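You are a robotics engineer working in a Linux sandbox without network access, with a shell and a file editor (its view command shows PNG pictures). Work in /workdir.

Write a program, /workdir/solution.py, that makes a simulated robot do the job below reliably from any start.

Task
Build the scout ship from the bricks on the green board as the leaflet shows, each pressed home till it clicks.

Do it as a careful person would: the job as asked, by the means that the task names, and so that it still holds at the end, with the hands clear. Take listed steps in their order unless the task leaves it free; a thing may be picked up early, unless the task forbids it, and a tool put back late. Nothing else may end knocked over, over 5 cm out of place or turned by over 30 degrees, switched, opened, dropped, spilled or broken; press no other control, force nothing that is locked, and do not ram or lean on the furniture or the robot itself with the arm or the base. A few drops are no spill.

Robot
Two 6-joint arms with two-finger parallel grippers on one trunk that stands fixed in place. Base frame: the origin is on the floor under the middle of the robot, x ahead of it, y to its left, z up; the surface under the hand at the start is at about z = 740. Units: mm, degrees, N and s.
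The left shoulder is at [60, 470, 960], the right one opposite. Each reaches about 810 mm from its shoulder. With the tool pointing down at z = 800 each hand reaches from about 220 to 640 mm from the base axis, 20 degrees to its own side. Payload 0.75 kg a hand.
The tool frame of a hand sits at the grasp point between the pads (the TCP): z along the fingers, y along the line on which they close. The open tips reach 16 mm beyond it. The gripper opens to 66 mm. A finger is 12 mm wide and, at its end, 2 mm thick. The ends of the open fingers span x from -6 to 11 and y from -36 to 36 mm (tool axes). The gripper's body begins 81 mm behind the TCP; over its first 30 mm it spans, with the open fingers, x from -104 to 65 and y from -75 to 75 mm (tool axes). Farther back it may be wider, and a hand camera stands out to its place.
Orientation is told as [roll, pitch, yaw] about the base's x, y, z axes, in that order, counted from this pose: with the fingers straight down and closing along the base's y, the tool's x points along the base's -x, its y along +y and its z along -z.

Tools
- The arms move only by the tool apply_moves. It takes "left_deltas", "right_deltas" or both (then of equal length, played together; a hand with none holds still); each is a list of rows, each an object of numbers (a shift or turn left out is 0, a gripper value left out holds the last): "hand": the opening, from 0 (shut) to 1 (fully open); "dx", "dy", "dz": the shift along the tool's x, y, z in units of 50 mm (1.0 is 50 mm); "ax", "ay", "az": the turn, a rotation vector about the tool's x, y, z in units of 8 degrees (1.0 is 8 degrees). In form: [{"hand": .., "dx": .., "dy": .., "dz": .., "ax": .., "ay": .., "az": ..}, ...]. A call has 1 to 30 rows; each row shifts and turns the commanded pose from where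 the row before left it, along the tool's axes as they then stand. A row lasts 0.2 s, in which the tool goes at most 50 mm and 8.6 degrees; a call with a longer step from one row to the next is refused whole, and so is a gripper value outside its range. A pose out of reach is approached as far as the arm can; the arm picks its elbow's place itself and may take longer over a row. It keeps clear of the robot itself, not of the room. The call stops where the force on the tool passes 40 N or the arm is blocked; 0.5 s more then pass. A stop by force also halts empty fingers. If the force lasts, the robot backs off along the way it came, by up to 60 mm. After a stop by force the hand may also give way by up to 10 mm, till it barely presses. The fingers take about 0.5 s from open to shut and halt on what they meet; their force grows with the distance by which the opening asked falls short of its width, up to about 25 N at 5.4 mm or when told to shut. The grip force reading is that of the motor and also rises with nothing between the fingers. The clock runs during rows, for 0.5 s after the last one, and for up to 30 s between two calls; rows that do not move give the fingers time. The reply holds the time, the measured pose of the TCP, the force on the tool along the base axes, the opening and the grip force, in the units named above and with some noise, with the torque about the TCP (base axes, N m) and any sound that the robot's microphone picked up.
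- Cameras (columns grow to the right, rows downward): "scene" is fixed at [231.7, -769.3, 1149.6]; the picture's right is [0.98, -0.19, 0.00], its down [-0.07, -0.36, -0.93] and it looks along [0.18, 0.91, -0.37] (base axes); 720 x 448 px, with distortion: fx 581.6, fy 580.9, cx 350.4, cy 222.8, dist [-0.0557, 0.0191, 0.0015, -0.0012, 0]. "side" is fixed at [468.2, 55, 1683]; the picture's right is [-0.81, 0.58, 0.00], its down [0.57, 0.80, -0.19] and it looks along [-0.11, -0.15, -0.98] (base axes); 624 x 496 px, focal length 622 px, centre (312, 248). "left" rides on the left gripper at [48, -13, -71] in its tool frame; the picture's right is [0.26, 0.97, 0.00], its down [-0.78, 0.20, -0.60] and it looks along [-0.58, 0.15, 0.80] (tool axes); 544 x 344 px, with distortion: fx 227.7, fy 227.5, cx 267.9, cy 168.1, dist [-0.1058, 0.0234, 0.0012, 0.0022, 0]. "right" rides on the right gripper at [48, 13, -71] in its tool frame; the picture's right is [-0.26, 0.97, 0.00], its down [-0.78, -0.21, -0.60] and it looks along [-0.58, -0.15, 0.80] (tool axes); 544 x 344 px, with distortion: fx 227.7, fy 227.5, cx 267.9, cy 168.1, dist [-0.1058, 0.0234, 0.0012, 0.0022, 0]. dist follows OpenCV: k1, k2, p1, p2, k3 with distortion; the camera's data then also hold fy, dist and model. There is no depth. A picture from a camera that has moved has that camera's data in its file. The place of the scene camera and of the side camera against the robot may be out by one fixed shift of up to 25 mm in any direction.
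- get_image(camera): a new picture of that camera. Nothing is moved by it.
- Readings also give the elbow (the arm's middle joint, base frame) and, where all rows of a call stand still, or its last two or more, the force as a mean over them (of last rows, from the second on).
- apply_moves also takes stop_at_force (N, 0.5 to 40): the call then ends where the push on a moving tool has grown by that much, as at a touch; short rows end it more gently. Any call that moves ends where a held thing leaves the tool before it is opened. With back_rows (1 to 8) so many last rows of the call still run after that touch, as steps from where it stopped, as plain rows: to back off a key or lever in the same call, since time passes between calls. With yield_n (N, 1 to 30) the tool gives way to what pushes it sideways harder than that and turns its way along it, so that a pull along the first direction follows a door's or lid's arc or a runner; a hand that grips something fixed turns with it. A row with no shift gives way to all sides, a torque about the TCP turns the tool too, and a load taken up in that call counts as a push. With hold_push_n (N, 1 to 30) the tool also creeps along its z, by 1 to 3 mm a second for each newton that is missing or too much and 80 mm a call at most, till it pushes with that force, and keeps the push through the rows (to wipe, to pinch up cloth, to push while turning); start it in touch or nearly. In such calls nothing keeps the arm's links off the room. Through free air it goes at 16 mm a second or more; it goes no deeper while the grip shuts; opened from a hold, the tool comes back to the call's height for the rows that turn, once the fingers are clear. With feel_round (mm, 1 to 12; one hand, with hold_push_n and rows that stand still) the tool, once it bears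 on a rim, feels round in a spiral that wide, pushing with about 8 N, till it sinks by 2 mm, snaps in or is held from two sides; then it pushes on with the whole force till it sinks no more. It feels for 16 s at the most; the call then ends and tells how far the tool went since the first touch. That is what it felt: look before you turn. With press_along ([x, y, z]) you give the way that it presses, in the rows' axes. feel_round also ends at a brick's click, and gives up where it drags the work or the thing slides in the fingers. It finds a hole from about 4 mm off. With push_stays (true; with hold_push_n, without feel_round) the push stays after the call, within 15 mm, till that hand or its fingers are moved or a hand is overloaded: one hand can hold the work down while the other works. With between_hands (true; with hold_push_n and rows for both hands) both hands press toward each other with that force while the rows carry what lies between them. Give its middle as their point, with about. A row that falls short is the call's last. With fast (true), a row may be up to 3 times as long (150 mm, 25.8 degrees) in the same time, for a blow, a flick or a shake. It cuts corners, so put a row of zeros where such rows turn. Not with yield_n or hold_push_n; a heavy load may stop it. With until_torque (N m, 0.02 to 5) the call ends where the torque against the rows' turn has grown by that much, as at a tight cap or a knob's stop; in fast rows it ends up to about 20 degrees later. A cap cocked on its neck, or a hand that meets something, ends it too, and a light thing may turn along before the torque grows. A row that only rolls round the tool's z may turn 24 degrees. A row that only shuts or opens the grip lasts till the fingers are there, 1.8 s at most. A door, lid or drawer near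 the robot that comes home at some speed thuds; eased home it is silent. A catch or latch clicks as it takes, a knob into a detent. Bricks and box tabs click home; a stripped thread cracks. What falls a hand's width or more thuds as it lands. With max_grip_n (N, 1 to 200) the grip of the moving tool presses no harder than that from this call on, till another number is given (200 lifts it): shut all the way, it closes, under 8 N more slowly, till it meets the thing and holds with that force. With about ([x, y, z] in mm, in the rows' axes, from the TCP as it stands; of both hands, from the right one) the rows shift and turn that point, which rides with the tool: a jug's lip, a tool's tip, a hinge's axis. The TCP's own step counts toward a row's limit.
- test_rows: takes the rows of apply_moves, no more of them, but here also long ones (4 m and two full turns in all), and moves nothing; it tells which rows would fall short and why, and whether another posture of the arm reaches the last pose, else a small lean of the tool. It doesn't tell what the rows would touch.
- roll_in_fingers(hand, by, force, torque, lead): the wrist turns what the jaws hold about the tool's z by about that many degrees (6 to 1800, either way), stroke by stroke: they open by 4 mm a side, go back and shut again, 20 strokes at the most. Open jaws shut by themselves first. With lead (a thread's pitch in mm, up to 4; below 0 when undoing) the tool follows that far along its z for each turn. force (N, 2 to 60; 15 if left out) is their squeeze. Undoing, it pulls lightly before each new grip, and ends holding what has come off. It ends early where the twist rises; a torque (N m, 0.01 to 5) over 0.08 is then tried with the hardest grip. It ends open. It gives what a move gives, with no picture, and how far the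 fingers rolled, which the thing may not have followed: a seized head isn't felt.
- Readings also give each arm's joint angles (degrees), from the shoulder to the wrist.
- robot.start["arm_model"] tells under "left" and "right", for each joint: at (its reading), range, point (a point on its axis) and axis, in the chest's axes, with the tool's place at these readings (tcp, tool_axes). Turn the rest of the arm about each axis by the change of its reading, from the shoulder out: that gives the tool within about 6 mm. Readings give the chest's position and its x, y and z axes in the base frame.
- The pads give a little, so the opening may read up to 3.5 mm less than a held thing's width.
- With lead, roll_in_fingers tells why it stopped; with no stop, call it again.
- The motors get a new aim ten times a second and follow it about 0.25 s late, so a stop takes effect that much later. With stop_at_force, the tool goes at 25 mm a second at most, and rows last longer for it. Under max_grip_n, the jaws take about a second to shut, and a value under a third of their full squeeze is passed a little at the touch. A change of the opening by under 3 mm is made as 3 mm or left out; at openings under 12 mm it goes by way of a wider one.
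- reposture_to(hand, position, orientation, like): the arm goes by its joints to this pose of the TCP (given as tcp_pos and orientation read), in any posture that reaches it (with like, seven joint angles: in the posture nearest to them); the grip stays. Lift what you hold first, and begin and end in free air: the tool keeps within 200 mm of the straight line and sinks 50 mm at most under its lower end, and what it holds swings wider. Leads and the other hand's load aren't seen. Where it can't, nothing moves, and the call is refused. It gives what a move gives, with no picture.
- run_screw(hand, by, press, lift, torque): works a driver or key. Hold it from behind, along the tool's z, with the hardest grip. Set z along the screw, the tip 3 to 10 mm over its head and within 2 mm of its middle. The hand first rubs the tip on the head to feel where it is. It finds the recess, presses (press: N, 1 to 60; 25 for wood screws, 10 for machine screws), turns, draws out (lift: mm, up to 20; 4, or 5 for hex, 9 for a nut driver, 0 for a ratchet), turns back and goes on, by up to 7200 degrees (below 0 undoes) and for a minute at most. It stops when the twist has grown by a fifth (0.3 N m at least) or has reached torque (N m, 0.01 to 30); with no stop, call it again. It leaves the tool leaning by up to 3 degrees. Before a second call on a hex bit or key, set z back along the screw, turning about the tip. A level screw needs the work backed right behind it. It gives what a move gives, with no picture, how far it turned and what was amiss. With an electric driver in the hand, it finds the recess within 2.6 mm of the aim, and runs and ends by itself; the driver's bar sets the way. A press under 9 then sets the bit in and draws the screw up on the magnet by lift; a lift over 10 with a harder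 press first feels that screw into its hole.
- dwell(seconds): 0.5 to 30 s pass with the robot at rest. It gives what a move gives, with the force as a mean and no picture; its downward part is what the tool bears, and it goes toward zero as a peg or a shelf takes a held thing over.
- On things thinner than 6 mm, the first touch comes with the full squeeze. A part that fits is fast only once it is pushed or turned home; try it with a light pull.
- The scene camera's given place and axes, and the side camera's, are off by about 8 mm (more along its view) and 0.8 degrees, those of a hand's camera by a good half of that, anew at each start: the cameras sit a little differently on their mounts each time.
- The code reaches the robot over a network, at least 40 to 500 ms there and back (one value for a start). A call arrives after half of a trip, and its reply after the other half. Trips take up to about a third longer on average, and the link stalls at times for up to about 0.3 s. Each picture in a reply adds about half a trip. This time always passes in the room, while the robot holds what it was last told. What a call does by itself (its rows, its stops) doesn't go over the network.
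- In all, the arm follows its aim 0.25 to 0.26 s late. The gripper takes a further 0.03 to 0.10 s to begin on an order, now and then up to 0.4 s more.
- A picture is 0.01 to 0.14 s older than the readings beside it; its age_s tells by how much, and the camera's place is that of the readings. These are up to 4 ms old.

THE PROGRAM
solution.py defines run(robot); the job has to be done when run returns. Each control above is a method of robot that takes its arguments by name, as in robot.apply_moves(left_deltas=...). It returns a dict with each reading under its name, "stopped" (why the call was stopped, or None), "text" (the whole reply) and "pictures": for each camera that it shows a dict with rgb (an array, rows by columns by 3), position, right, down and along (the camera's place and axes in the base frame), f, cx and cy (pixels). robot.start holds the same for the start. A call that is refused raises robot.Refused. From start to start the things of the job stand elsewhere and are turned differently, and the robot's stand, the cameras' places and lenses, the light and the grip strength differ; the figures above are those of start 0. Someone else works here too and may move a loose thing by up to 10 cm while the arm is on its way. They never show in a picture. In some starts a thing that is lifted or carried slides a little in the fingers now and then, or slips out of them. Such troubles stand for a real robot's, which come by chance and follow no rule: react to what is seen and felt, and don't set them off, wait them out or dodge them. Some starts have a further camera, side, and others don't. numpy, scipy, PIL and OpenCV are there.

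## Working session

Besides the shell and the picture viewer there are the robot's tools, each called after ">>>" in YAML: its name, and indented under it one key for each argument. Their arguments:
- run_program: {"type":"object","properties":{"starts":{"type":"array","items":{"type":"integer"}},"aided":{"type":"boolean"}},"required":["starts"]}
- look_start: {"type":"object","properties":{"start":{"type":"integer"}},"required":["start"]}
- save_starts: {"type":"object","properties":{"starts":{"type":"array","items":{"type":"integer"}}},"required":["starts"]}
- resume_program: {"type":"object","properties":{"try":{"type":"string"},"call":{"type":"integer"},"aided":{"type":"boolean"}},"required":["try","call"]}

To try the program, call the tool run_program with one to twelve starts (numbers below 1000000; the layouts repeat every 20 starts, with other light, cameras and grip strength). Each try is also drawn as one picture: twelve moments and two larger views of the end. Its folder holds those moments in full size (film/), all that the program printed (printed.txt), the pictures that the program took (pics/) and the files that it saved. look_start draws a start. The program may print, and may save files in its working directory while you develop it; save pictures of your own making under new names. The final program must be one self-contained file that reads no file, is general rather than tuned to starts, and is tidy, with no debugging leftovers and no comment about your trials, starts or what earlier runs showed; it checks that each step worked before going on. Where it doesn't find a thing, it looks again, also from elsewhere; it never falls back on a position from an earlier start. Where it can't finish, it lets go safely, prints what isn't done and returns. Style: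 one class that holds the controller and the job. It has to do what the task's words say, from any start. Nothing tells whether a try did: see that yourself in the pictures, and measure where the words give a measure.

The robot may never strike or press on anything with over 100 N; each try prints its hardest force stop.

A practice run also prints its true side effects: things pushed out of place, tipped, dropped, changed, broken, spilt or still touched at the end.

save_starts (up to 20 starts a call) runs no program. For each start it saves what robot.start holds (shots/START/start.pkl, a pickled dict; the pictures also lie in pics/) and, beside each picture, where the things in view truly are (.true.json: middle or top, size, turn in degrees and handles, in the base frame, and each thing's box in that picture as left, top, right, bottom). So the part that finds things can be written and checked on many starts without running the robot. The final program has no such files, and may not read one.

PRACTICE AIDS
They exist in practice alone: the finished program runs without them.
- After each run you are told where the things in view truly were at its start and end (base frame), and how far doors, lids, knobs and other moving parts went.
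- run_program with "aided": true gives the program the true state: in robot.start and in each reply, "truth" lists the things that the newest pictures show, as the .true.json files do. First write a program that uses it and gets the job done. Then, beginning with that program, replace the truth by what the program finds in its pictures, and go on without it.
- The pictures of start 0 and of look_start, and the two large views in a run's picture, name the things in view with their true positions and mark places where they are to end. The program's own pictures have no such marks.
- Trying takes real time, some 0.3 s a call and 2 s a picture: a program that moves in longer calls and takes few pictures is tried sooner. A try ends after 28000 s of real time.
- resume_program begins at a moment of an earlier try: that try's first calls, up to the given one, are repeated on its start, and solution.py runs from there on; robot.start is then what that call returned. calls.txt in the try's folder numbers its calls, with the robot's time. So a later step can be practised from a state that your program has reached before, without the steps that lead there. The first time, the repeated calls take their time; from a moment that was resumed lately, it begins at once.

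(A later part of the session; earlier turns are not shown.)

```bash
cd /workdir && cat src/f_job.py
```

```text
# ---------------------------------------------------------------- the job

# The leaflet's steps: colour, kind, place on the plate, layer and the way the brick faces.
STEPS = [("white", "2x4", -16, 0, 0, 0), ("yellow", "2x2", 8, 0, 0, 0), ("orange", "slope", 24, 0, 0, 0),
         ("blue", "slope", -16, 16, 0, 90), ("blue", "slope", -16, -16, 0, -90), ("white", "2x3", -20, 0, 1, 0),
         ("black", "slope", 0, 0, 1, 0), ("red", "slope", -24, 0, 2, 0)]
PARKED = {"left": frame(DOWN, (300, 400, 1000)), "right": frame(DOWN, (300, -400, 1000))}
FRICTION = np.array([.15, .9, .25, .15, .25, .15])
SAG = np.array([0, 1.25, .3, 0, .05, 0])
STIFFNESS = np.array([50., 300, 250, 115, 115, 60])
SEEKING = ((0, 0), (.7, .6), (-.7, -.6), (0, 0), (-.8, .7), (.8, -.7), (0, 0), (1.4, 0), (-1.4, 0))
SEEKING_BACKED = ((-.6, 0), (-.8, .7), (-.8, -.7), (-.6, 0), (-1.6, 0), (.5, 0), (-.3, 0), (-.8, -1.3), (-.8, 1.3))
PRESSING = {4: 30, 6: 35, 8: 39}
COARSE, FINE = (25, 16, 10, 6, 4, 3, 2, 2), (9, 6, 4, 3, 2, 2)


def make_part(number):
    """A step of the leaflet; its brick is backed if it lies against an earlier one of its layer."""
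    colour, kind, x, y, layer, heading = STEPS[number]
    backed = any(earlier[4] == layer for earlier in STEPS[:number])
    return Record(colour=colour, shape=SHAPES[kind], seat=frame(about_z(heading), (x, y, layer * HEIGHT)), backed=backed,
                  studs=2 * round(SHAPES[kind].half[0] / 4), places=cycle(SEEKING_BACKED if backed else SEEKING))


class ShipBuilder:
    """Moves the arms, keeps track of what lies where, and builds. A step that goes amiss raises RuntimeError."""

    def __init__(self, robot):
        self.robot, self.now = robot, robot.start
        self.troubles = (RuntimeError, ValueError, robot.Refused)
        self.belief = new_belief()
        self.aim = {hand: self.joints(hand) for hand in HANDS}
        self.sag = {hand: SAG.copy() for hand in HANDS}
        self.mat, self.views_taken = {}, dict.fromkeys(HANDS, 0)
        self.loose, self.built, self.held = [], [], None
        self.active, self.last_seen, self.missing = HANDS[0], None, None
        self.clicks, self.adrift, self.plate_lost = 0, False, False

    # ------------------------------------------------------------ readings

    def hear(self, reply):
        self.now = {**self.now, **reply}
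        self.clicks += any(line.startswith("heard") and "click" in line for line in reply["text"].splitlines())

    def joints(self, hand):
        roll, pitch, yaw = self.now[hand + "_orientation"]
        return backward(hand, frame(about_z(yaw) @ about_y(pitch) @ about_x(roll) @ DOWN, self.now[hand + "_tcp_pos"]))

    def tool(self, hand):
        return tool_pose(self.belief.mean, hand, self.joints(hand))

    def opening(self, hand):
        return self.now[hand + "_grip_width"]

    def reach(self, hand, pose):
        return joints_for(self.belief.mean, hand, pose)

    def slab(self, name):
        return slab_pose(self.belief.mean, name)

    def on_plate(self, point):
        return box_distance(carry(inverse(self.slab("plate")), point), PLATE_HALF) < 3

    def room(self, but=None):
        boxes = [brick_box(part.shape, self.slab("plate") @ part.seat) for part in self.built]
        if "plate" in self.belief.known:
            boxes.append(Record(pose=self.slab("plate"), half=np.r_[PLATE_HALF, STUD_HEIGHT], rounding=0.))
        for brick in self.loose:
            if brick is not but and brick.pose is not None:
                boxes.append(brick_box(brick.shape, brick.pose))
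            elif brick is not but:
                boxes.append(Record(pose=shifted(*brick.centre), half=np.array([1., 1., 0.]) * (
                    9 if brick.colour == "white" else 3), rounding=10.))
        board = self.slab("board") if "board" in self.belief.known else frame(about_z(-90), (450, 0, BOARD_TOP))
        return Record(board=board, boxes=boxes)

    # ------------------------------------------------------------ motion

    def send(self, hand, aims, grip=None, **options):
        """Plays these motor aims, one a row."""
        poses = [forward(hand, joints) for joints in [self.aim[hand]] + in_steps(hand, [self.aim[hand]] + aims, 49, 8.5)]
        rows = [dict(zip(("dx", "dy", "dz", "ax", "ay", "az"), (step_between(a, b) / np.repeat([50, 8], 3)).tolist()))
                for a, b in zip(poses, poses[1:])]
        if grip is not None:
            rows[0]["hand"] = min(grip / FULL_OPENING, 1.)
        for first in range(0, len(rows), 30):
            self.hear(self.robot.apply_moves(**{hand + "_deltas": rows[first:first + 30]}, **options))
            if self.now["stopped"]:
                self.aim[hand], self.adrift = self.joints(hand), True
                return False
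        self.aim[hand] = aims[-1]
        return True

    def drive(self, hand, goals, pace=40., grip=None, free=True):
        """Takes the joints through these angles, with each motor's aim leading by its sag and friction."""
        here, aims = self.joints(hand), []
        lag = here - self.aim[hand]
        for joints in in_steps(hand, [here] + goals, pace):
            moving = np.abs(joints - here) > .03
            lag = np.where(moving, self.sag[hand] - FRICTION * np.sign(joints - here), lag)
            aims.append(joints - lag)
            here = joints
        if not self.send(hand, aims, grip):
            raise RuntimeError(f"the {hand} hand was stopped on its way")
        if free:
            self.sag[hand] += (.4 if pace > 10 else .2) * moving * np.clip(self.joints(hand) - goals[-1], -1, 1)

    def rest(self, hand):
        """Takes the lead off the motors, so that the arm creeps no farther."""
        self.send(hand, [self.joints(hand) - self.sag[hand]])

    def anchor(self, hand):
        """Gives the arm, in free air, an absolute aim that keeps it where it is."""
        aim = self.joints(hand) - self.sag[hand]
        pose = forward(hand, aim)
        yaw, pitch, roll = Rotation.from_matrix(pose[:3, :3] @ DOWN).as_euler("ZYX", degrees=True).tolist()
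        self.hear(self.robot.reposture_to(hand=hand, position=pose[:3, 3].tolist(), orientation=[roll, pitch, yaw],
                                          like=self.now[hand + "_joint angles"]))
        self.aim[hand], self.adrift = aim, False

    def raised(self, hand, joints, height):
        """A posture with the tool at least this high, drawn toward the shoulder if need be."""
        pose = forward(hand, joints)
        rise = max(height - pose[2, 3], 0)
        inward = unit((SHOULDER[hand] - pose[:3, 3]) * [1, 1, 0])
        options = [backward(hand, shifted(*rise * (UP + share * inward)) @ pose) for share in (0, .3, .6, 1)]
        return next((option for option in options if strain(option) < np.inf), joints)

    def travel(self, hand, goal, grip=None):
        """Takes the hand from one free posture to another, as high as it needs to clear everything."""
        if goal is None:
            raise RuntimeError(f"the {hand} hand can't reach")
        room, here = self.room(), self.joints(hand)
        opening = max(self.opening(hand), grip or 0)

        def leeway(path):
            poses = [tool_pose(self.belief.mean, hand, joints) for joints in path]
            gap = hand_clearance(room, poses, opening)
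            if self.held is None or self.held.hand != hand:
                return gap
            load = carry(self.held.pose, self.held.shape.points[::2])
            return min(gap, clearance(room, np.array([carry(pose, load) for pose in poses])).min())

        needed = min(20, leeway([here]) - 1, leeway([goal]) - 1)
        for height in (0, 798, 812, 835, 870, 920, 980):
            stops = [self.raised(hand, here, height), self.raised(hand, goal, height), goal]
            stops = [b for a, b in zip([here] + stops, stops) if np.abs(b - a).max() > .01] or [goal]
            if leeway(in_steps(hand, [here] + stops, 12)) >= needed:
                return self.drive(hand, stops, grip=grip)
        raise RuntimeError(f"the {hand} hand has no free way")

    def park(self, hand):
        if np.linalg.norm(self.tool(hand)[:3, 3] - PARKED[hand][:3, 3]) > 40:
            self.travel(hand, backward(hand, PARKED[hand]))

    def use(self, hand):
        self.park(HANDS[hand == "left"])
        self.active = hand

    def go(self, hand, pose, pace=15., free=True):
        """A short straight move of the tool."""
        goal = self.reach(hand, pose)
        if goal is None:
            raise RuntimeError(f"the {hand} hand can't reach")
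        self.drive(hand, [goal], pace, free=free)

    def back_off(self, hand):
        self.go(hand, self.tool(hand) @ shifted(z=-24), 8, not self.adrift)
        if self.adrift:
            self.anchor(hand)

    def settle(self, hand, pose, within, tries):
        """Moves the tool to a pose till it is there within so many mm sideways and a few in height."""
        for _ in range(tries):
            miss = carry(self.tool(hand), PAD) - carry(pose, PAD)
            if np.hypot(*miss[:2]) < within and abs(miss[2]) < 2.5:
                return
            self.go(hand, pose, 5)

    def bend_for(self, hand, force):
        """How far the motors' aims have to lead for the fingertips to push with this force."""
        joints = self.joints(hand)
        tips = np.array([carry(forward(hand, joints + .01 * step), PAD) for step in np.vstack([np.zeros(6), np.eye(6)])])
        levers = (tips[1:] - tips[0]) / np.radians(.01) / 1000
        return np.degrees(levers @ force / STIFFNESS)

    def set_fingers(self, hand, width, **options):
        self.hear(self.robot.apply_moves(**{hand + "_deltas": [{"hand": min(width / FULL_OPENING, 1.)}]}, **options))

    # ------------------------------------------------------------ looking

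    def picture(self, hand):
        self.hear(self.robot.get_image(camera=hand))
        return make_view(self.now["pictures"][hand], hand, self.joints(hand), self.opening(hand))

    def prepare(self, view):
        balance(view, self.mat[view.hand])
        view.hidden = view.fingers = finger_mask(view, self.belief.mount[view.hand])
        return view

    def mount(self, hand):
        return self.belief.mount[hand] @ moved(self.belief.mean[PART[hand]][9:15])

    def look(self, hand, nudged=False):
        """Takes a picture, and corrects by it where the hand, the board, the plate and the loose bricks are."""
        return self.digest(self.prepare(self.picture(hand)), nudged)

    def digest(self, view, nudged=False):
        belief, hand = self.belief, view.hand
        self.views_taken[hand] += 1
        age(belief, view)
        view.handful = view.fingers.copy()
        if self.held is not None and self.held.hand == hand:
            cover(view.handful, view, carry(inverse(self.mount(hand)) @ self.held.pose, self.held.shape.hull), 5)
        self.place_view(view)
        unmoved = belief.mean[PART["plate"]].copy()
        if nudged:
            belief.mean[PART["plate"]] += plate_shift(belief, view, self.built)
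            belief.spread[PART["plate"], PART["plate"]] += np.eye(3)
            self.place_view(view)
        names = [name for name in ("board", "plate") if name in belief.known]
        while names:
            before = belief.mean, belief.spread
            view.fits = absorb(belief, view, names, COARSE if self.views_taken[hand] < 5 else FINE, self.built)
            worst = min(names, key=lambda name: (view.fits[name].hits + 4) / (view.fits[name].free + 4))
            if view.fits[worst].hits + 4 > .45 * view.fits[worst].free:
                break
            belief.mean, belief.spread = before
            names.remove(worst)
        view.fitting = [name for name in names if view.fits[name].hits > 30]
        if nudged and "plate" not in view.fitting:
            belief.mean[PART["plate"]] = unmoved
        self.place_view(view)
        if "plate" in belief.known:
            map_ground(view, self.slab("board"), self.slab("plate"))
            self.note_bricks(view)
        return view

    def masked(self, view, parts):
        """Where the fingers, the held brick and these parts of the ship cover a picture."""
        mask = view.handful.copy()
        for part in parts:
            points = carry(inverse(view.pose) @ self.seat(part), part.shape.hull)
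            if points[:, 2].min() > 20:
                cover(mask, view, points, 4)
        return mask

    def place_view(self, view):
        view.pose = camera_pose(self.belief, view)
        view.hidden = self.masked(view, self.built)

    def list_brick(self, colour, centre, distance, count, shape=None):
        """Lists a loose brick that was seen from so far away, so many times."""
        self.loose.append(Record(colour=colour, centre=centre, distance=distance, count=count, shape=shape, pose=None,
                                 seen_by=set()))
        return self.loose[-1]

    def strike(self, brick):
        self.loose = [other for other in self.loose if other is not brick]

    def note_bricks(self, view):
        """Adds the bricks that a picture shows to the list, and strikes those that have gone."""
        board, eye = inverse(self.slab("board")), view.pose[:3, 3]
        shown = []
        for colour in KINDS:
            for centre in colour_blobs(view, colour):
                distance, place = np.linalg.norm(centre - eye), carry(board, centre)
                if distance > 400 or place[1] > BOARD_HALF[1] + 15 or centre[0] < 185 or abs(place[0]) > 380:
                    continue
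                if colour in COLOURLESS and colour != self.missing and self.on_plate(centre):
                    continue
                near = [brick for brick in self.loose if brick.colour == colour and not any(brick is b for b in shown)
                        and np.linalg.norm((brick.centre - centre)[:2]) < 8 + max(distance, brick.distance) / 20]
                brick = min(near, key=lambda b: np.linalg.norm(b.centre - centre), default=None)
                if brick is None:
                    brick = self.list_brick(colour, centre, distance, 0)
                elif brick.pose is None and distance < brick.distance:
                    brick.centre, brick.distance = centre, distance
                brick.count += 1
                shown.append(brick)

        def gone(brick):
            if any(brick is b for b in shown) or not in_plain_view(view, brick.centre, max(.9 * brick.distance, 200)):
                return False
            return (any(b.colour == brick.colour and np.linalg.norm(b.centre - brick.centre) < 30 for b in shown)
                    or blob_pixel(make_sighting(view, brick.colour, brick.centre, 12)) is None)

        self.loose = [brick for brick in self.loose if not gone(brick)]

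    def viewpoint(self, hand, target, height, unlike=(), ahead=(25, 0, 55, 90)):
        """A posture near the present one that shows a point from this height, from another side than these views."""
        room, here, options = self.room(), self.joints(hand), []
< truncated lines 293-648 >
... brick."""
        held, hand = self.held, self.held.hand
        pose = self.tool(hand) @ held.pose
        self.held, self.last_seen = None, carry(pose, MIDDLE)
        brick = self.list_brick(held.colour, self.last_seen, 150, 5, held.shape)
        self.set_fingers(hand, held.width + 9)
        pads = self.tool(hand) @ shifted(*PAD)
        for rock in (7, -7) * 5:
            if self.opening(hand) < held.width + 3:
                self.go(hand, shifted(z=5) @ pads @ frame(about_y(rock)) @ shifted(*-PAD), 3, False)
        self.back_off(hand)
        return brick

    def set_down(self, part):
        """Puts the held brick on a free spot, as upright as it can."""
        held, hand = self.held, self.held.hand
        for _ in range(3):
            room = self.room()
            plan = self.set_down_plan(hand, held.shape, held.pose, self.tool(hand)[:3, 3], self.seat_grips(part, room), room)
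            if plan is None:
                raise RuntimeError(f"there is no place to put the {held.colour} brick")
            before = held.pose
            self.travel(hand, self.reach(hand, shifted(z=30) @ plan.tool))
            self.check_grip(self.look(hand))
            if box_clearance(self.room(), carry(plan.rest, MIDDLE)) > 20 and turn_between(held.shape, before, held.pose) < 8:
                break
        foot = [carry(plan.tool @ pose, held.shape.hull)[:, 2].min() for pose in (before, held.pose)]
        for height, pace in ((12, 8), (4, 4), (0, 3)):
            self.go(hand, shifted(z=height + max(foot[0] - foot[1], 0)) @ plan.tool, pace, height > 0)
        self.let_go()

    # ------------------------------------------------------------ building

    def seat(self, part):
        return self.slab("plate") @ part.seat

    def look_at_ship(self, hand):
        view = self.look(hand, True)
        if "plate" not in view.fitting:
            self.plate_lost = True
            raise RuntimeError("the plate isn't where it was")
        return view

    def over_seat(self, part, x, y, z):
        """The tool's pose that holds the brick so far from its seat."""
        return self.seat(part) @ shifted(x, y, z) @ inverse(self.held.pose)

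    def off_seat(self, part):
        return (inverse(self.seat(part)) @ self.tool(self.held.hand) @ self.held.pose)[:3, 3]

    def tips_over_studs(self, part, tool):
        """How far the fingertips of a tool at this pose are above the studs round a seat."""
        return carry(inverse(self.seat(part)) @ tool, finger_points(0, 1, (0,)))[:, 2].min() - STUD_HEIGHT

    def hover(self, part):
        """Brings the held brick over its seat, a little short of the neighbour behind it."""
        hand, aside = self.held.hand, 2.5 * part.backed
        for height in (30, 14):
            goal = self.over_seat(part, aside, 0, height)
            home = self.over_seat(part, 0, 0, 0)
            if (self.effort(hand, home) == np.inf or hand_clearance(self.room(), [home], self.held.width + 2) < -1.5
                    or self.tips_over_studs(part, home) < .8):
                raise RuntimeError(f"the {part.colour} brick can't be built in as it sits in the fingers")
            if height == 30:
                self.travel(hand, self.reach(hand, goal))
            else:
                self.go(hand, goal, 6)
            self.check_grip(self.look_at_ship(hand))
        self.settle(hand, self.over_seat(part, aside, 0, 6), 1.5, 3)
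        if self.off_seat(part)[2] > 9.5:
            raise RuntimeError(f"something is in the {part.colour} brick's way")

    def land(self, part):
        """Lowers the held brick onto the studs, and learns from the touch how deep it sits in the fingers."""
        held, hand = self.held, self.held.hand
        for depth in (.7, 2.7, 4.7):
            self.go(hand, self.over_seat(part, 1.5 * part.backed, 0, -depth), 2, False)
            if self.off_seat(part)[2] > 1.5 - depth and self.now[hand + "_contact_force"][2] > 3:
                break
        sight = unit(carry(held.pose, MIDDLE) - self.mount(hand)[:3, 3])
        slip = np.clip((STUD_HEIGHT - self.off_seat(part)[2]) / (self.tool(hand)[2, :3] @ sight), -4, 4)
        held.pose = shifted(*slip * sight * [1, 0, 1]) @ held.pose

    def slide(self, part, place, lead):
        """Slides the held brick over the studs to a place near its seat, by a sideways push that grows till it moves."""
        hand = self.held.hand
        outward = unit((self.tool(hand)[:3, 3] - SHOULDER[hand]) * [1, 1, 0])
        axes, force = np.array([outward, np.cross(UP, outward)]), np.zeros(2)
        aim = self.reach(hand, self.over_seat(part, *place, STUD_HEIGHT)) + lead
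        for _ in range(15):
            miss = axes @ self.seat(part)[:3, :2] @ (place - self.off_seat(part)[:2])
            if not .45 < np.linalg.norm(miss) < 6 or self.off_seat(part)[2] < .9:
                break
            force = np.where(force * miss < 0, .3 * force, force) + [.9, .4] * miss / max(np.linalg.norm(miss), .6)
            if np.abs(force / [9, 3.2]).max() > 1 or not self.send(hand, [aim + self.bend_for(hand, force @ axes)]):
                break
        return aim

    def push(self, hand, aim, most, room):
        """Bears straight down from this aim, harder and harder, and eases off.

        It ends at a click, at so many N, or when the fingertips have used up their room; returns how far they sank.
        """
        clicks, level, force = self.clicks, carry(self.tool(hand), PAD)[2], 10
        for _ in range(11):
            if not self.send(hand, [aim + self.bend_for(hand, -share * force * UP) for share in (.9, 1, 1)]):
                return np.inf
            sunk, load = level - carry(self.tool(hand), PAD)[2], self.now[hand + "_contact_force"][2]
            if self.clicks > clicks or load > most - 1.5 or sunk > room:
                break
            force += min(most - load, 7 if load < 17 else 4 if load < 35 else 20)
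        self.send(hand, [aim + self.bend_for(hand, -.4 * force * UP), aim])
        return sunk

    def seek(self, part):
        """Feels for the studs with the held brick, pressing at a few places, till it clicks or sinks."""
        hand, clicks = self.held.hand, self.clicks
        self.land(part)
        lead = (self.aim[hand] - self.reach(hand, self.over_seat(part, *self.off_seat(part)[:2], STUD_HEIGHT))
                + self.bend_for(hand, max(self.now[hand + "_contact_force"][2] - 6, 0) * UP))
        for place in islice(part.places, 3):
            for _ in range(3):
                aim = self.slide(part, np.array(place), lead)
                if np.linalg.norm(self.off_seat(part)[:2]) < 2.5:
                    break
                self.look_at_ship(hand)
            if np.linalg.norm(self.off_seat(part)[:2]) > 3:
                raise RuntimeError(f"the {part.colour} brick doesn't get over its seat")
            room = min(self.tips_over_studs(part, self.tool(hand)) - 1, 3.2)
            if self.push(hand, aim, PRESSING[part.studs], room) > min(room, 2) or self.clicks > clicks:
                return
            self.look_at_ship(hand)

    def press(self, part, grip, firmly):
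        """Presses on the studs of a brick that was let go on its seat, here and there, till it clicks.

        One that stands high isn't in line with the studs below, and is spared its corners unless pressed firmly.
        """
        hand, clicks = grip.hand, self.clicks
        if self.showing(self.look_at_ship(hand), [part]) < .3:
            raise RuntimeError("it has come off its seat")
        for opening, pose in pressings(part.shape, grip.pose[:3, :3]):
            if abs(self.opening(hand) - opening) > 3:
                self.set_fingers(hand, opening)
            self.go(hand, self.seat(part) @ shifted(z=7) @ pose, 5)
            self.settle(hand, self.seat(part) @ shifted(z=5) @ pose, 1., 3)
            self.go(hand, self.seat(part) @ pose, 2, False)
            self.push(hand, self.aim[hand], PRESSING[part.studs] + (14 if firmly else 6), 3.5)
            height = (carry(self.tool(hand), PAD) - carry(self.seat(part) @ pose, PAD))[2]
            self.back_off(hand)
            if self.clicks > clicks or (height > 2.2 and not firmly):
                return
            self.look_at_ship(hand)

    def build_in(self, part, grip):
        """Clicks the held brick home on its seat and lets go; returns False if it has taken it up again instead."""
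        self.hover(part)
        clicks = self.clicks
        try:
            self.seek(part)
        except RuntimeError as trouble:
            print(f"{part.colour} brick: {trouble}")
        astray, brick = self.off_seat(part) * [1, 1, 0], self.let_go()
        for firmly in (False, True, True, True):
            if self.clicks == clicks and np.linalg.norm(astray) < 4:
                self.press(part, grip, firmly)
            if self.clicks > clicks:
                self.strike(brick)
                self.built.append(part)
                return True
            self.set_fingers(grip.hand, grip.width + 9)
            self.look_at_ship(grip.hand)
            self.close_on(brick, self.seat(part) @ shifted(*astray + STUD_HEIGHT * UP), grip)
            if self.lift():
                return False
            astray, brick = np.zeros(3), self.let_go()
        raise RuntimeError("it sticks to its seat but doesn't click")

    def check_seated(self, part):
        """Makes sure by a picture that the brick that has clicked sits on its seat."""
        views = [self.look_at_ship(self.active)]
        while self.showing(views[-1], [part]) < .5:
            if len(views) > 3:
                self.built.pop()
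                raise RuntimeError("it isn't on its seat")
            views.append(self.look_at(self.active, self.seat(part)[:3, 3], 60, views, True))

    def draw_in(self, part):
        """Drags the plate in from the board's rim if it might tip under a push on this part's seat."""
        board, plate, room = self.slab("board"), self.slab("plate"), self.room()
        place = carry(inverse(board), self.seat(part)[:3, 3])[:2]
        way = board[:3, :2] @ (np.clip(place, 30 - BOARD_HALF, BOARD_HALF - 30) - place)
        if np.linalg.norm(way) < 16:
            return
        options = []
        for hand, x, y, heading in product(HANDS, range(-32, 33, 8), (-24, 24), range(0, 360, 30)):
            point, axes = carry(plate, np.array([x, y, STUD_HEIGHT])), about_z(heading) @ DOWN
            pose = frame(axes, point - axes @ PAD)
            cost = self.effort(hand, pose) - (point - plate[:3, 3]) @ unit(way)
            if cost < np.inf and hand_clearance(room, [shifted(z=4) @ pose], 0) > 3:
                options.append((cost, hand, pose))
        _, hand, pose = min(options, key=lambda option: option[0])
        self.use(hand)
        self.travel(hand, self.reach(hand, shifted(z=25) @ pose), 0)
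        self.go(hand, shifted(z=6) @ pose, 5)
        for pull in range(0, 61, 4):
            self.go(hand, shifted(*pull * unit(way) - 7 * UP) @ pose, 3, False)
            gone = (self.tool(hand) - pose)[:3, 3] * [1, 1, 0]
            if gone @ unit(way) > np.linalg.norm(way):
                break
        self.go(hand, shifted(*gone - 4 * UP) @ pose, 5, False)
        self.back_off(hand)
        self.plate_lost = True
        self.locate_plate()

    def fetch(self, part):
        """Takes up a brick for this part; returns the grip if the brick can be built in with it, else None."""
        for _ in range(5):
            brick = self.find(part)
            room = self.room(brick)
            grips = self.seat_grips(part, room)
            if not grips:
                for other in self.loose:
                    if other is not brick and self.on_plate(other.centre):
                        self.inspect(other, self.nearer_hand(other.centre))
                raise RuntimeError(f"no hand reaches the {part.colour} brick's seat")
            grip = None
            if brick.flat and tilt_of(brick.pose) < 10:
                grip = self.building_grip(part.shape, brick.pose, grips, room, brick.seen_by)
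            direct = grip is not None
            for rolls in ((0,), (8, -8, 16, -16)):
                grip = grip or self.righting_grip(brick, grips, room, rolls)
            if grip is None:
                brick.seen_by = set()
                raise RuntimeError("it can't be gripped where it lies")
            if grip.hand in brick.seen_by:
                self.take(brick, grip)
                return grip if direct else None
            if not self.inspect(brick, grip.hand):
                raise RuntimeError("it isn't where it was")

    def add(self, part):
        """Builds one brick in, starting over wherever something goes amiss."""
        self.missing = None
        for _ in range(12):
            try:
                if self.plate_lost:
                    self.locate_plate()
                if self.held is not None:
                    self.set_down(part)
                if not any(part is other for other in self.built):
                    self.draw_in(part)
                    grip = self.fetch(part)
                    if grip is None or not any(self.build_in(part, grip) for _ in range(3)):
                        continue
                return self.check_seated(part)
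            except self.troubles as trouble:
                print(f"{part.colour} brick: {trouble}")
                self.recover()
        raise RuntimeError(f"the {part.colour} brick could not be built in")

    def recover(self):
        """Gets the working hand clear after a step that went amiss."""
        hand = self.active
        if self.held is not None and self.opening(hand) < self.held.width - 4:
            self.held, self.last_seen = None, self.tool(hand)[:3, 3] * [1, 1, 0] + BOARD_TOP * UP
        joints = self.joints(hand)
        self.send(hand, [joints - self.sag[hand], self.raised(hand, joints, 815) - self.sag[hand]])
        self.anchor(hand)

    def finish(self, part):
        """Puts down what is still held and takes the hands clear."""
        for _ in range(4):
            try:
                if self.held is not None:
                    self.set_down(part)
                for hand in HANDS:
                    self.park(hand)
                return
            except self.troubles as trouble:
                print(trouble)
                self.recover()

    def build(self):
        parts = [make_part(number) for number in range(len(STEPS))]
        try:
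            self.get_bearings()
            self.survey()
            for part in parts:
                self.add(part)
        except (LookupError, *self.troubles) as trouble:
            print(trouble)
        self.finish(parts[min(len(self.built), len(parts) - 1)])
        left_out = ", ".join(part.colour for part in parts[len(self.built):])
        print(f"Not done: these bricks are not built in: {left_out}." if left_out else "The scout ship is built.")


def run(robot):
    ShipBuilder(robot).build()
```

>>> resume_program:
  try: "034_start40"
  call: 375

```text
start 40: the program ran to its end; ended at 615 s after 78 calls; force stops 0; side effects: none; picture: runs/037_start40/film.png
truly, at the start (base frame, mm): grey base plate middle [361.0, -111.0, 750.0], turned 82.0 degrees; white two-by-four brick middle [393.0, -221.0, 754.0], turned 28.0 degrees; yellow two-by-two brick middle [310.0, 10.0, 748.0], turned 104.0 degrees; orange two-by-two sloped brick middle [352.0, -30.0, 754.0], turned -170.0 degrees; blue two-by-two sloped brick middle [415.0, 157.0, 746.0], turned 103.0 degrees; blue two-by-two sloped brick middle [389.0, -29.0, 754.0], turned 103.0 degrees; white two-by-three brick middle [400.0, 8.0, 754.0], turned -159.0 degrees; black two-by-two sloped brick middle [445.0, -225.0, 754.0], turned 122.0 degrees; red two-by-two sloped brick middle [467.0, -61.0, 754.0], turned 83.0 degrees; building board middle [430.0, -110.0, 744.0], turned -90.0 degrees; purple two-by-two brick middle [356.0, 40.0, 754.0], turned -86.0 degrees; scout ship leaflet middle [708.0, -94.0, 873.0], turned -92.0 degrees
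truly, at the end (base frame, mm): grey base plate middle [362.0, -116.0, 750.0], turned 82.0 degrees; white two-by-four brick middle [360.0, -132.0, 757.0], turned 82.0 degrees; yellow two-by-two brick middle [363.0, -108.0, 757.0], turned 172.0 degrees; orange two-by-two sloped brick middle [365.0, -92.0, 757.0], turned 82.0 degrees; blue two-by-two sloped brick middle [375.0, -134.0, 757.0], turned -8.0 degrees; blue two-by-two sloped brick middle [344.0, -129.0, 757.0], turned 172.0 degrees; white two-by-three brick middle [359.0, -136.0, 766.0], turned 82.0 degrees; black two-by-two sloped brick middle [362.0, -116.0, 766.0], turned 82.0 degrees; red two-by-two sloped brick middle [358.0, -140.0, 776.0], turned 82.0 degrees; building board middle [430.0, -110.0, 744.0], turned -90.0 degrees; purple two-by-two brick middle [356.0, 40.0, 754.0], turned -86.0 degrees
done 8
```

>>> resume_program:
  try: "034_start41"
  call: 379

```text
start 41: the program ran to its end; ended at 608 s after 80 calls; force stops 0; side effects: none; picture: runs/038_start41/film.png
truly, at the start (base frame, mm): grey base plate middle [331.0, -110.0, 750.0], turned -89.0 degrees; white two-by-four brick middle [256.0, -66.0, 748.0], turned -87.0 degrees; yellow two-by-two brick middle [277.0, 87.0, 753.0], turned -19.0 degrees; orange two-by-two sloped brick middle [436.0, -183.0, 754.0], turned 158.0 degrees; blue two-by-two sloped brick middle [349.0, 140.0, 746.0], turned 96.0 degrees; blue two-by-two sloped brick middle [428.0, -78.0, 754.0], turned -95.0 degrees; white two-by-three brick middle [360.0, -6.0, 754.0], turned 146.0 degrees; black two-by-two sloped brick middle [335.0, -217.0, 754.0], turned 72.0 degrees; red two-by-two sloped brick middle [375.0, -181.0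, 754.0], turned 141.0 degrees; purple two-by-two brick middle [306.0, 41.0, 754.0], turned -86.0 degrees; building board middle [380.0, -110.0, 744.0], turned -90.0 degrees; scout ship leaflet middle [656.0, -58.0, 873.0], turned -79.0 degrees
truly, at the end (base frame, mm): grey base plate middle [330.0, -114.0, 750.0], turned -87.0 degrees; white two-by-four brick middle [331.0, -130.0, 757.0], turned -87.0 degrees; yellow two-by-two brick middle [330.0, -106.0, 757.0], turned -177.0 degrees; orange two-by-two sloped brick middle [329.0, -90.0, 757.0], turned 93.0 degrees; blue two-by-two sloped brick middle [347.0, -129.0, 757.0], turned 3.0 degrees; blue two-by-two sloped brick middle [315.0, -131.0, 757.0], turned -177.0 degrees; white two-by-three brick middle [331.0, -134.0, 766.0], turned -87.0 degrees; black two-by-two sloped brick middle [330.0, -114.0, 766.0], turned 93.0 degrees; red two-by-two sloped brick middle [375.0, -181.0, 754.0], turned 141.0 degrees; building board middle [380.0, -110.0, 744.0], turned -90.0 degrees; purple two-by-two brick middle [306.0, 40.0, 754.0], turned -86.0 degrees
done 7
```

>>> resume_program:
  try: "034_start55"
  call: 340

```text
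start 55: the program ran to its end; ended at 1623 s after 609 calls; force stops 0; side effects: none; picture: runs/039_start55/film.png
truly, at the start (base frame, mm): grey base plate middle [407.0, -71.0, 750.0], turned -38.0 degrees; white two-by-four brick middle [462.0, -176.0, 754.0], turned 31.0 degrees; yellow two-by-two brick middle [411.0, 188.0, 746.0], turned 35.0 degrees; orange two-by-two sloped brick middle [509.0, -59.0, 754.0], turned 88.0 degrees; blue two-by-two sloped brick middle [463.0, 90.0, 754.0], turned -83.0 degrees; blue two-by-two sloped brick middle [519.0, -107.0, 754.0], turned -101.0 degrees; white two-by-three brick middle [474.0, 32.0, 754.0], turned -151.0 degrees; black two-by-two sloped brick middle [422.0, 50.0, 754.0], turned 11.0 degrees; red two-by-two sloped brick middle [512.0, -143.0, 754.0], turned -92.0 degrees; purple two-by-two brick middle [406.0, 91.0, 754.0], turned -86.0 degrees; building board middle [480.0, -60.0, 744.0], turned -90.0 degrees
truly, at the end (base frame, mm): grey base plate middle [390.0, -82.0, 750.0], turned -38.0 degrees; white two-by-four brick middle [377.0, -72.0, 757.0], turned -38.0 degrees; yellow two-by-two brick middle [396.0, -87.0, 757.0], turned -39.0 degrees; orange two-by-two sloped brick middle [408.0, -97.0, 757.0], turned -38.0 degrees; blue two-by-two sloped brick middle [367.0, -85.0, 757.0], turned -128.0 degrees; blue two-by-two sloped brick middle [387.0, -60.0, 757.0], turned 51.0 degrees; white two-by-three brick middle [374.0, -70.0, 766.0], turned 142.0 degrees; black two-by-two sloped brick middle [402.0, -73.0, 761.0], turned -38.0 degrees; red two-by-two sloped brick middle [511.0, -143.0, 754.0], turned -92.0 degrees; purple two-by-two brick middle [405.0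, 91.0, 754.0], turned -86.0 degrees; building board middle [479.0, -60.0, 744.0], turned -90.0 degrees
black brick: the fingers didn't close squarely on the black brick
black brick: it can't be gripped where it lies
EXC
```

```bash
cd /workdir && cat dev/lg.sh; sh dev/lg.sh 039_start55 170 | cut -c1-170 | head -150
```

```text
grep -v "^  view\|^      t=\|^      seen\|SNAP\|^  held" /workdir/runs/$1/o.txt | cut -c1-${2:-130}
===== blue [-16. -16.   0.] t=529
LOCATE_PLATE t=551
  showing 302 1.0
  fit blue [464.69  91.12 752.87] (102, True, 0, -82)
TAKE t=571 blue left cost 19 open 30 tooltilt 0 q [ -43.   53.   61.   -0.   66. -142.] want [ -6.05   0.   -18.7    0.04   0.   180.  ]
    close goal z 750.72
    fingers 0 15.6 z 749.32
    fingers 30 29.6 z 749.31
    fingers 0 15.5 z 750.92
    fingers 0 14.8 z 750.44
  grip 306 31 [-1.61 -0.1   0.41] 14.8
  lifted True
SET_DOWN t=604
  grip 307 33 [-1.52 -0.14  0.18] 14.8
LET_GO t=612
    fingers 25 24.8 z 742.28
  fit blue [330.37  -2.08 744.97] (108, True, 0, -100)
TAKE t=626 blue right cost 3 open 30 tooltilt 0 q [ 60.  53.  64.  -2.  64. -20.] want [ -3.75   0.   -20.6    0.     0.   180.  ]
    close goal z 744.65
    fingers 0 15.5 z 747.65
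    fingers 30 29.5 z 747.84
    fingers 0 15.5 z 746.64
    fingers 30 29.5 z 746.63
    fingers 0 15.5 z 745.12
    fingers 0 14.8 z 745.11
  grip 311 34 [-1.35  0.54  0.23] 14.8
  lifted True
HOVER t=660
  grip 312 31 [-1.22  0.28  0.21] 14.8
  grip 313 33 [-1.25  0.38  0.12] 14.8
LAND t=668
  landed [ 0.56 -0.85  1.7 ] inhand [-1.2   0.26] [-1.5, -1.4, 10.2]
  slid t=676 [-0.6  0. ] [-0.8  -0.03  1.51] [0.6, -1.3, 1.6]
    t=679 ['heard: click']
  pushed t=680 2.31 [ 0.22 -0.81 -0.8   0.07  0.24  0.39] clicks 5
LET_GO t=680
    fingers 25 24.8 z 755.71
  showing 314 1.0
===== white [-20.    0.    9.6] t=683
TAKE t=683 white left cost 41 open 30 tooltilt 15 q [-52.  66.  37.  15.  75.  94.] want [  -2.28    0.    -21.39   23.49   -0.   -178.46]
    close goal z 753.63
    fingers 0 15.5 z 757.69
    fingers 30 29.5 z 757.59
    fingers 0 15.5 z 756.12
    fingers 0 14.8 z 756.22
  grip 316 23 [ 0.6  -0.27  0.01] 14.8
  lifted True
HOVER t=720
  grip 317 25 [ 0.7  -0.3   0.07] 14.8
  grip 318 26 [ 0.58 -0.18  0.03] 14.8
LAND t=731
  landed [ 3.37 -0.97  1.7 ] inhand [ 0.61 -0.26] [0.2, -0.9, 9.0]
  slid t=739 [0 0] [ 0.29 -0.2   1.32] [3.3, -6.2, 7.4]
  pushed t=744 5.19 [-2.98  0.44 -3.9   0.07 -0.3   0.05] clicks 5
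LET_GO t=744
    fingers 25 24.8 z 763.99
PRESS t=748
  showing 319 1.0
    fingers 6 5.6 z 788.45
    t=759 ['heard: click']
  pushed t=760 1.02 [ 6.24 -0.62  1.54] clicks 6
  showing 320 1.0
===== black [0.  0.  9.6] t=762
  fit black [424.35  50.87 752.85] (65, True, 0, 11)
  fit purple [408.33  91.35 752.82] (94, True, 0, 5)
TAKE t=771 black left cost 29 open 30 tooltilt 22 q [-56.  49.  73.  25.  53. -83.] want [ -7.66   0.   -21.56   0.    22.     0.  ]
    close goal z 754.35
    fingers 0 15.5 z 754.32
    fingers 0 14.8 z 754.32
  grip 324 25 [-0.61 -0.2  -5.58] 14.8
  lifted True
HOVER t=788
  grip 325 26 [-0.51 -0.12 -5.56] 14.8
  grip 326 25 [-0.38 -0.24 -5.69] 14.8
LAND t=797
  landed [5.78 0.39 1.7 ] inhand [-0.61  0.22] [-1.4, 3.8, 6.1]
  slid t=802 [-0.6  0. ] [5.78 0.39 1.7 ] [-1.4, 3.8, 6.1]
  slid t=804 [-0.6  0. ] [2.13 1.03 0.7 ] [5.5, -6.7, 8.8]
  pushed t=813 2.01 [-1.35  1.6  -1.23 -0.4  -0.77  0.33] clicks 6
LET_GO t=813
    fingers 25 24.8 z 763.69
PRESS t=816
  showing 328 1.0
    fingers 6 5.6 z 785.76
  pushed t=831 0.99 [0.11 0.23 3.46] clicks 6
    fingers 0 0.0 z 797.57
  pushed t=846 22.52 [ -3.96  10.5  -15.3 ] clicks 6
  pushed t=858 9.03 [-0.51 -2.54 -8.02] clicks 6
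  pushed t=869 4.92 [-1.07 -1.61 -5.27] clicks 6
  pushed t=879 8.75 [-2.66  5.05 -5.17] clicks 6
    fingers 25 25.0 z 789.3
    close goal z 768.82
    fingers 0 1.0 z 769.4
    fingers 0 1.0 z 769.4
    fingers 30 29.9 z 769.61
PRINT black brick: the fingers didn't close squarely on the black brick
RECOVER t=899
  fit black [419.41 -55.   764.37] None
  fit black [400.37 -80.15 752.  ] None
  fit black [389.78 -50.49 776.9 ] None
  fit black [402.57 -71.24 760.05] (16, False, 56, -47)
  fit black [402.57 -71.24 760.05] None
  fit black [398.81 -80.6  752.  ] None
  fit black [368.79 -55.09 752.  ] None
  fit black [402.79 -40.19 767.3 ] None
  fit black [424.79 -77.23 767.3 ] None
  fit black [405.83 -63.74 770.34] (14, True, 90, -77)
  fit black [406.38 -71.36 759.32] (42, True, 180, 48)
  fit yellow [400.33 -87.09 752.  ] None
  fit orange [411.12 -95.87 757.65] (11, True, 0, -37)
  fit blue [369.95 -84.12 757.02] (19, False, 8, -127)
  fit white [368.09 -92.32 744.91] (6, True, 0, -39)
  fit white [ 387.69 -105.89  753.66] (43, False, 33, -38)
PRINT black brick: it can't be gripped where it lies
RECOVER t=1098
  fit black [406.38 -71.36 759.32] None
  fit black [367.65 -53.59 752.  ] None
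  fit black [367.06 -55.37 752.  ] None
  fit black [403.61 -76.43 752.  ] None
  fit black [391.4  -49.48 776.9 ] None
  fit black [402.89 -75.88 752.  ] None
  fit black [369.03 -53.93 752.  ] None
  fit black [384.71 -64.54 767.3 ] None
  fit black [368.41 -54.16 752.  ] None
  fit black [403.29 -75.34 752.  ] None
  fit black [404.48 -39.35 767.3 ] None
  fit black [368.49 -55.81 752.  ] None
  fit black [426.09 -76.63 767.3 ] None
  fit black [413.5  -66.77 767.3 ] None
  fit black [394.62 -51.96 767.3 ] None
  fit black [391.48 -49.73 776.9 ] None
  fit black [406.54 -73.07 756.81] (14, True, 140, -72)
  fit black [406.54 -73.07 756.81] None
  fit black [369.8  -53.47 752.  ] None
  fit black [384.78 -64.8  767.3 ] None
  fit black [404.57 -39.64 767.3 ] None
  fit black [426.14 -76.94 767.3 ] None
  fit black [371.72 -55.37 752.  ] None
  fit black [413.57 -67.08 767.3 ] None
  fit black [394.69 -52.26 767.3 ] None
  fit black [406.34 -77.83 752.  ] None
  fit black [367.69 -56.11 752.  ] None
  fit black [402.73 -74.99 752.  ] None
  fit black [403.27 -77.4  752.  ] None
  fit black [372.45 -54.98 752.  ] None
Traceback (most recent call last):
  File "solution.py", line 2130, in run
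    for k in range(len(s.built),8): s.add(make_part(k))
                                    ~~~~~^^^^^^^^^^^^^^
  File "solution.py", line 2048, in g
```

```bash
cd /workdir && sed -n 290,480p src/f_job.py
```

```text
    def viewpoint(self, hand, target, height, unlike=(), ahead=(25, 0, 55, 90)):
        """A posture near the present one that shows a point from this height, from another side than these views."""
        room, here, options = self.room(), self.joints(hand), []
        outward = unit((target - SHOULDER[hand]) * [1, 1, 0])
        for heading, (rank, offset), lean in product(range(0, 360, 15), enumerate(ahead), (0, 15, 30)):
            axes = turn(lean * np.cross(outward, UP)) @ about_z(heading) @ DOWN
            pose = frame(axes, target - axes @ [-offset, 0, height])
            joints = self.reach(hand, pose)
            cost = strain(joints)
            if cost < np.inf:
                eye = (pose @ MOUNT[hand])[:3, 3]
                apart = min((angle_between(eye - target, view.pose[:3, 3] - target) for view in unlike), default=90)
                cost += 10 * rank + lean + .08 * np.abs(joints - here).max() + 4 * max(42 - apart, 0)
                options.append((cost, joints, pose))
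        for _, joints, pose in sorted(options, key=lambda option: option[0]):
            if hand_clearance(room, [pose], FULL_OPENING) > 12:
                return joints
        raise RuntimeError(f"the {hand} hand has no place to look from")

    def look_at(self, hand, target, height, unlike=(), nudged=False):
        self.use(hand)
        self.travel(hand, self.viewpoint(hand, target, height, unlike), None if self.held else FULL_OPENING)
        return self.look(hand, nudged)

    @staticmethod
    def nearer_hand(point):
        return HANDS[int(point[1] < 0)]

    def locate_board(self):
        """Finds the cameras' mounts and the board from high above, looking from elsewhere till all is found."""
        views = []
        for x, y in ((280, 130), (330, 260), (370, 40), (250, 20)):
            for hand, side in zip(HANDS, (1, -1)):
                self.use(hand)
                self.travel(hand, backward(hand, frame(DOWN, (x, side * y, 1030))), FULL_OPENING)
                view = self.picture(hand)
                mat, share = mat_colour(view.rgb)
                balance(view, mat)
                mount = fit_mount(view) if share > .03 else None
                if mount is not None:
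                    self.mat[hand], self.belief.mount[hand] = mat, mount
                    views.append(self.prepare(view))
            if len(self.mat) == len(HANDS):
                score, place = find_board(self.belief, views)
                set_slab(self.belief, "board", place, (15, 15, 4))
                if score > .65 and any(["board" in self.digest(view).fitting for view in views]):
                    return
        raise RuntimeError("the green board wasn't found")

    def locate_plate(self):
        """Finds the plate on the board, anew if it has been moved, and turned the way that its ship shows."""
        former = self.belief.mean[PART["plate"]][2]
        for x, y in ((0, -40), (-110, -20), (110, -20), (0, 30), (0, -110)):
            self.belief.known.discard("plate")
            target, views = carry(self.slab("board"), np.array([x, y, 0])), []
            for _ in range(2):
                views.append(self.look_at(self.nearer_hand(target), target, 150, views))
            score, (x, y, heading) = find_plate(self.belief, views)
            if score < .35:
                continue
            for half_turns in np.round((former - heading) / 180) + np.arange(2 if self.built else 1):
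                set_slab(self.belief, "plate", (x, y, heading + 180 * half_turns), (8, 8, 5))
                view = self.look_at(self.active, self.slab("plate")[:3, 3], 90, nudged=True)
                if "plate" in view.fitting and (not self.built or self.showing(view, self.built) > .5):
                    self.plate_lost = False
                    return
        raise RuntimeError("the plate wasn't found")

    def get_bearings(self):
        """Finds the board and the plate, and learns how the arms stray from their readings."""
        for hand in HANDS:
            self.anchor(hand)
        self.locate_board()
        self.locate_plate()
        self.last_seen = self.slab("plate")[:3, 3]
        for hand in (self.active, HANDS[self.active == "left"]):
            views = []
            for _ in range(3):
                views.append(self.look_at(hand, self.slab("plate")[:3, 3], 90, views))

    def showing(self, view, parts):
        """The share of these parts' visible tops and slopes that has the right colour in a picture."""
        plate, shares = inverse(view.pose) @ self.slab("plate"), []
        for part in parts:
            points = carry(part.seat, part.shape.skin)
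            pixels = project(view, carry(plate, points))[None]
            free = unblocked(points, inverse(plate)[:3, 3], self.built) & (sample(view.handful, pixels, 1)[0] < .1)
            shares += list(sample(evidence(view, part.colour, 0), pixels)[0][free] > 0)
        return np.mean(shares) if len(shares) > 5 else 0

    def survey(self, height=150):
        for x in (-220, 0, 200):
            target = carry(self.slab("board"), np.array([x, -50, 0]))
            target[0] = max(target[0], 280)
            self.look_at(self.nearer_hand(target), target, height)

    def top(self, part):
        return self.seat(part)[2, 3] + HEIGHT + STUD_HEIGHT

    def bears(self, part, point):
        """Whether a brick with its middle at this point may be lying on this part of the ship."""
        return point[2] > self.top(part) and box_distance(carry(inverse(self.seat(part)), point), part.shape.half) < 5

    def sighting(self, view, colour, centre, radius):
        """A picture made ready for fitting a brick; of a ship that bears it, only what may mislead is masked."""
        if any(self.bears(part, centre) for part in self.built):
            misleading = [part for part in self.built if not self.bears(part, centre)
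                          and (part.colour == colour or self.top(part) > centre[2])]
            view = Record(**{**vars(view), "hidden": self.masked(view, misleading)})
        return make_sighting(view, colour, centre, radius)

    def fit(self, brick, views):
        """Sets a loose brick's kind and pose from close pictures; returns by how much these beat the next best."""
        radius = max(SHAPES[kind].radius for kind in KINDS[brick.colour])
        centre = crossing([self.sighting(view, brick.colour, brick.centre, radius + 8) for view in views], brick.centre[2])
        if centre is None:
            return None
        sightings = [self.sighting(view, brick.colour, centre, radius + 10) for view in views]
        sightings = [sighting for sighting in sightings if sighting.free.sum() > 500]
        rim = box_distance(carry(inverse(self.slab("board")), centre), BOARD_HALF)
        levels = [level for level, near in ((TABLE_TOP, rim > -2), (BOARD_TOP, rim < 6),
                                            (LEVEL["plate"] + STUD_HEIGHT, self.on_plate(centre))) if near]
        levels = list({self.top(part) for part in self.built if self.bears(part, centre)}) or levels
        may_lean = -8 < rim < radius + 4 or box_clearance(self.room(brick), centre) < radius + 4
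        fits = [fit for kind in KINDS[brick.colour] for fit in fit_brick(SHAPES[kind], sightings, centre, levels, may_lean)]
        best = max(fits, key=lambda fit: fit.score)
        areas = colour_areas(best, sightings)
        if best.score < .6 * best.shape.half.prod() or max(areas.values()) > 2.5 * areas[brick.colour]:
            return None
        brick.shape, brick.pose, brick.flat, brick.centre = best.shape, best.pose, best.flat, carry(best.pose, MIDDLE)
        brick.distance = 150
        return best.score - max((fit.score for fit in fits if fit.shape is not best.shape
                                 or turn_between(best.shape, best.pose, fit.pose) > 20), default=0)

    def inspect(self, brick, hand):
        """Looks at a brick from several sides till its pose is plain; False if no brick is there."""
        views = []
        while len(views) < 4:
            views.append(self.look_at(hand, brick.centre, 50, views))
            if not any(brick is other for other in self.loose):
                return False
            if len(views) > 1:
                lead = self.fit(brick, views)
                if lead is None or lead > 18:
                    break
        if lead is None:
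            self.strike(brick)
            return False
        brick.seen_by.add(hand)
        self.loose = [other for other in self.loose if other is brick or np.linalg.norm(other.centre - brick.centre) > 10]
        for other in self.loose:
            if other is not brick and other.pose is None and np.linalg.norm(other.centre - brick.centre) < 50:
                self.fit(other, views)
        return True

    def search(self, colour):
        """Looks for a colour over the board and the table round it, from where a brick was last seen outward,
        and then on the ship. It pauses after each place, and goes over all three times, ever more closely."""
        board, around, self.missing = self.slab("board"), self.last_seen, colour
        targets = [carry(board, np.array([x, y, 0.])) for x in range(-260, 261, 130) for y in (-140, -45, 50)]
        targets = [np.maximum(target, [270, -np.inf, 0]) for target in [around] + targets]
        targets.sort(key=lambda target: np.linalg.norm(target - around))
        for height, count in ((110, 1), (110, 2), (80, 2)):
            for target in targets:
                views = []
                for _ in range(2 if target is targets[0] else count):
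                    views.append(self.look_at(self.nearer_hand(target), target, height, views))
                yield target
            for part in reversed(self.built):
                yield self.list_brick(colour, carry(self.seat(part), MIDDLE + (HEIGHT + STUD_HEIGHT) * UP), 150, 1)

    def find(self, part):
        """A closely inspected loose brick for this part of the ship."""
        seat, search = self.seat(part)[:3, 3], self.search(part.colour)
        for _ in range(80):
            likely = [brick for brick in self.loose if brick.colour == part.colour
                      and (brick.shape is part.shape or not brick.seen_by)]
            if likely:
                brick = min(likely, key=lambda b: np.linalg.norm(b.centre - seat) + 400 / b.count
                            + (0 if b.shape is part.shape else 300 if b.shape is None else 800))
                self.last_seen = brick.centre
                hand = min(HANDS, key=lambda h: max(np.linalg.norm((brick.centre - SHOULDER[h])[:2]) - 590, 0) * 10
                           + np.linalg.norm(seat - SHOULDER[h]))
                if (brick.seen_by or self.inspect(brick, hand)) and brick.shape is part.shape:
                    return brick
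            elif next(search, None) is None:
                break
        raise LookupError(f"no {part.colour} brick of the right kind was found")

    # ------------------------------------------------------------ planning
```

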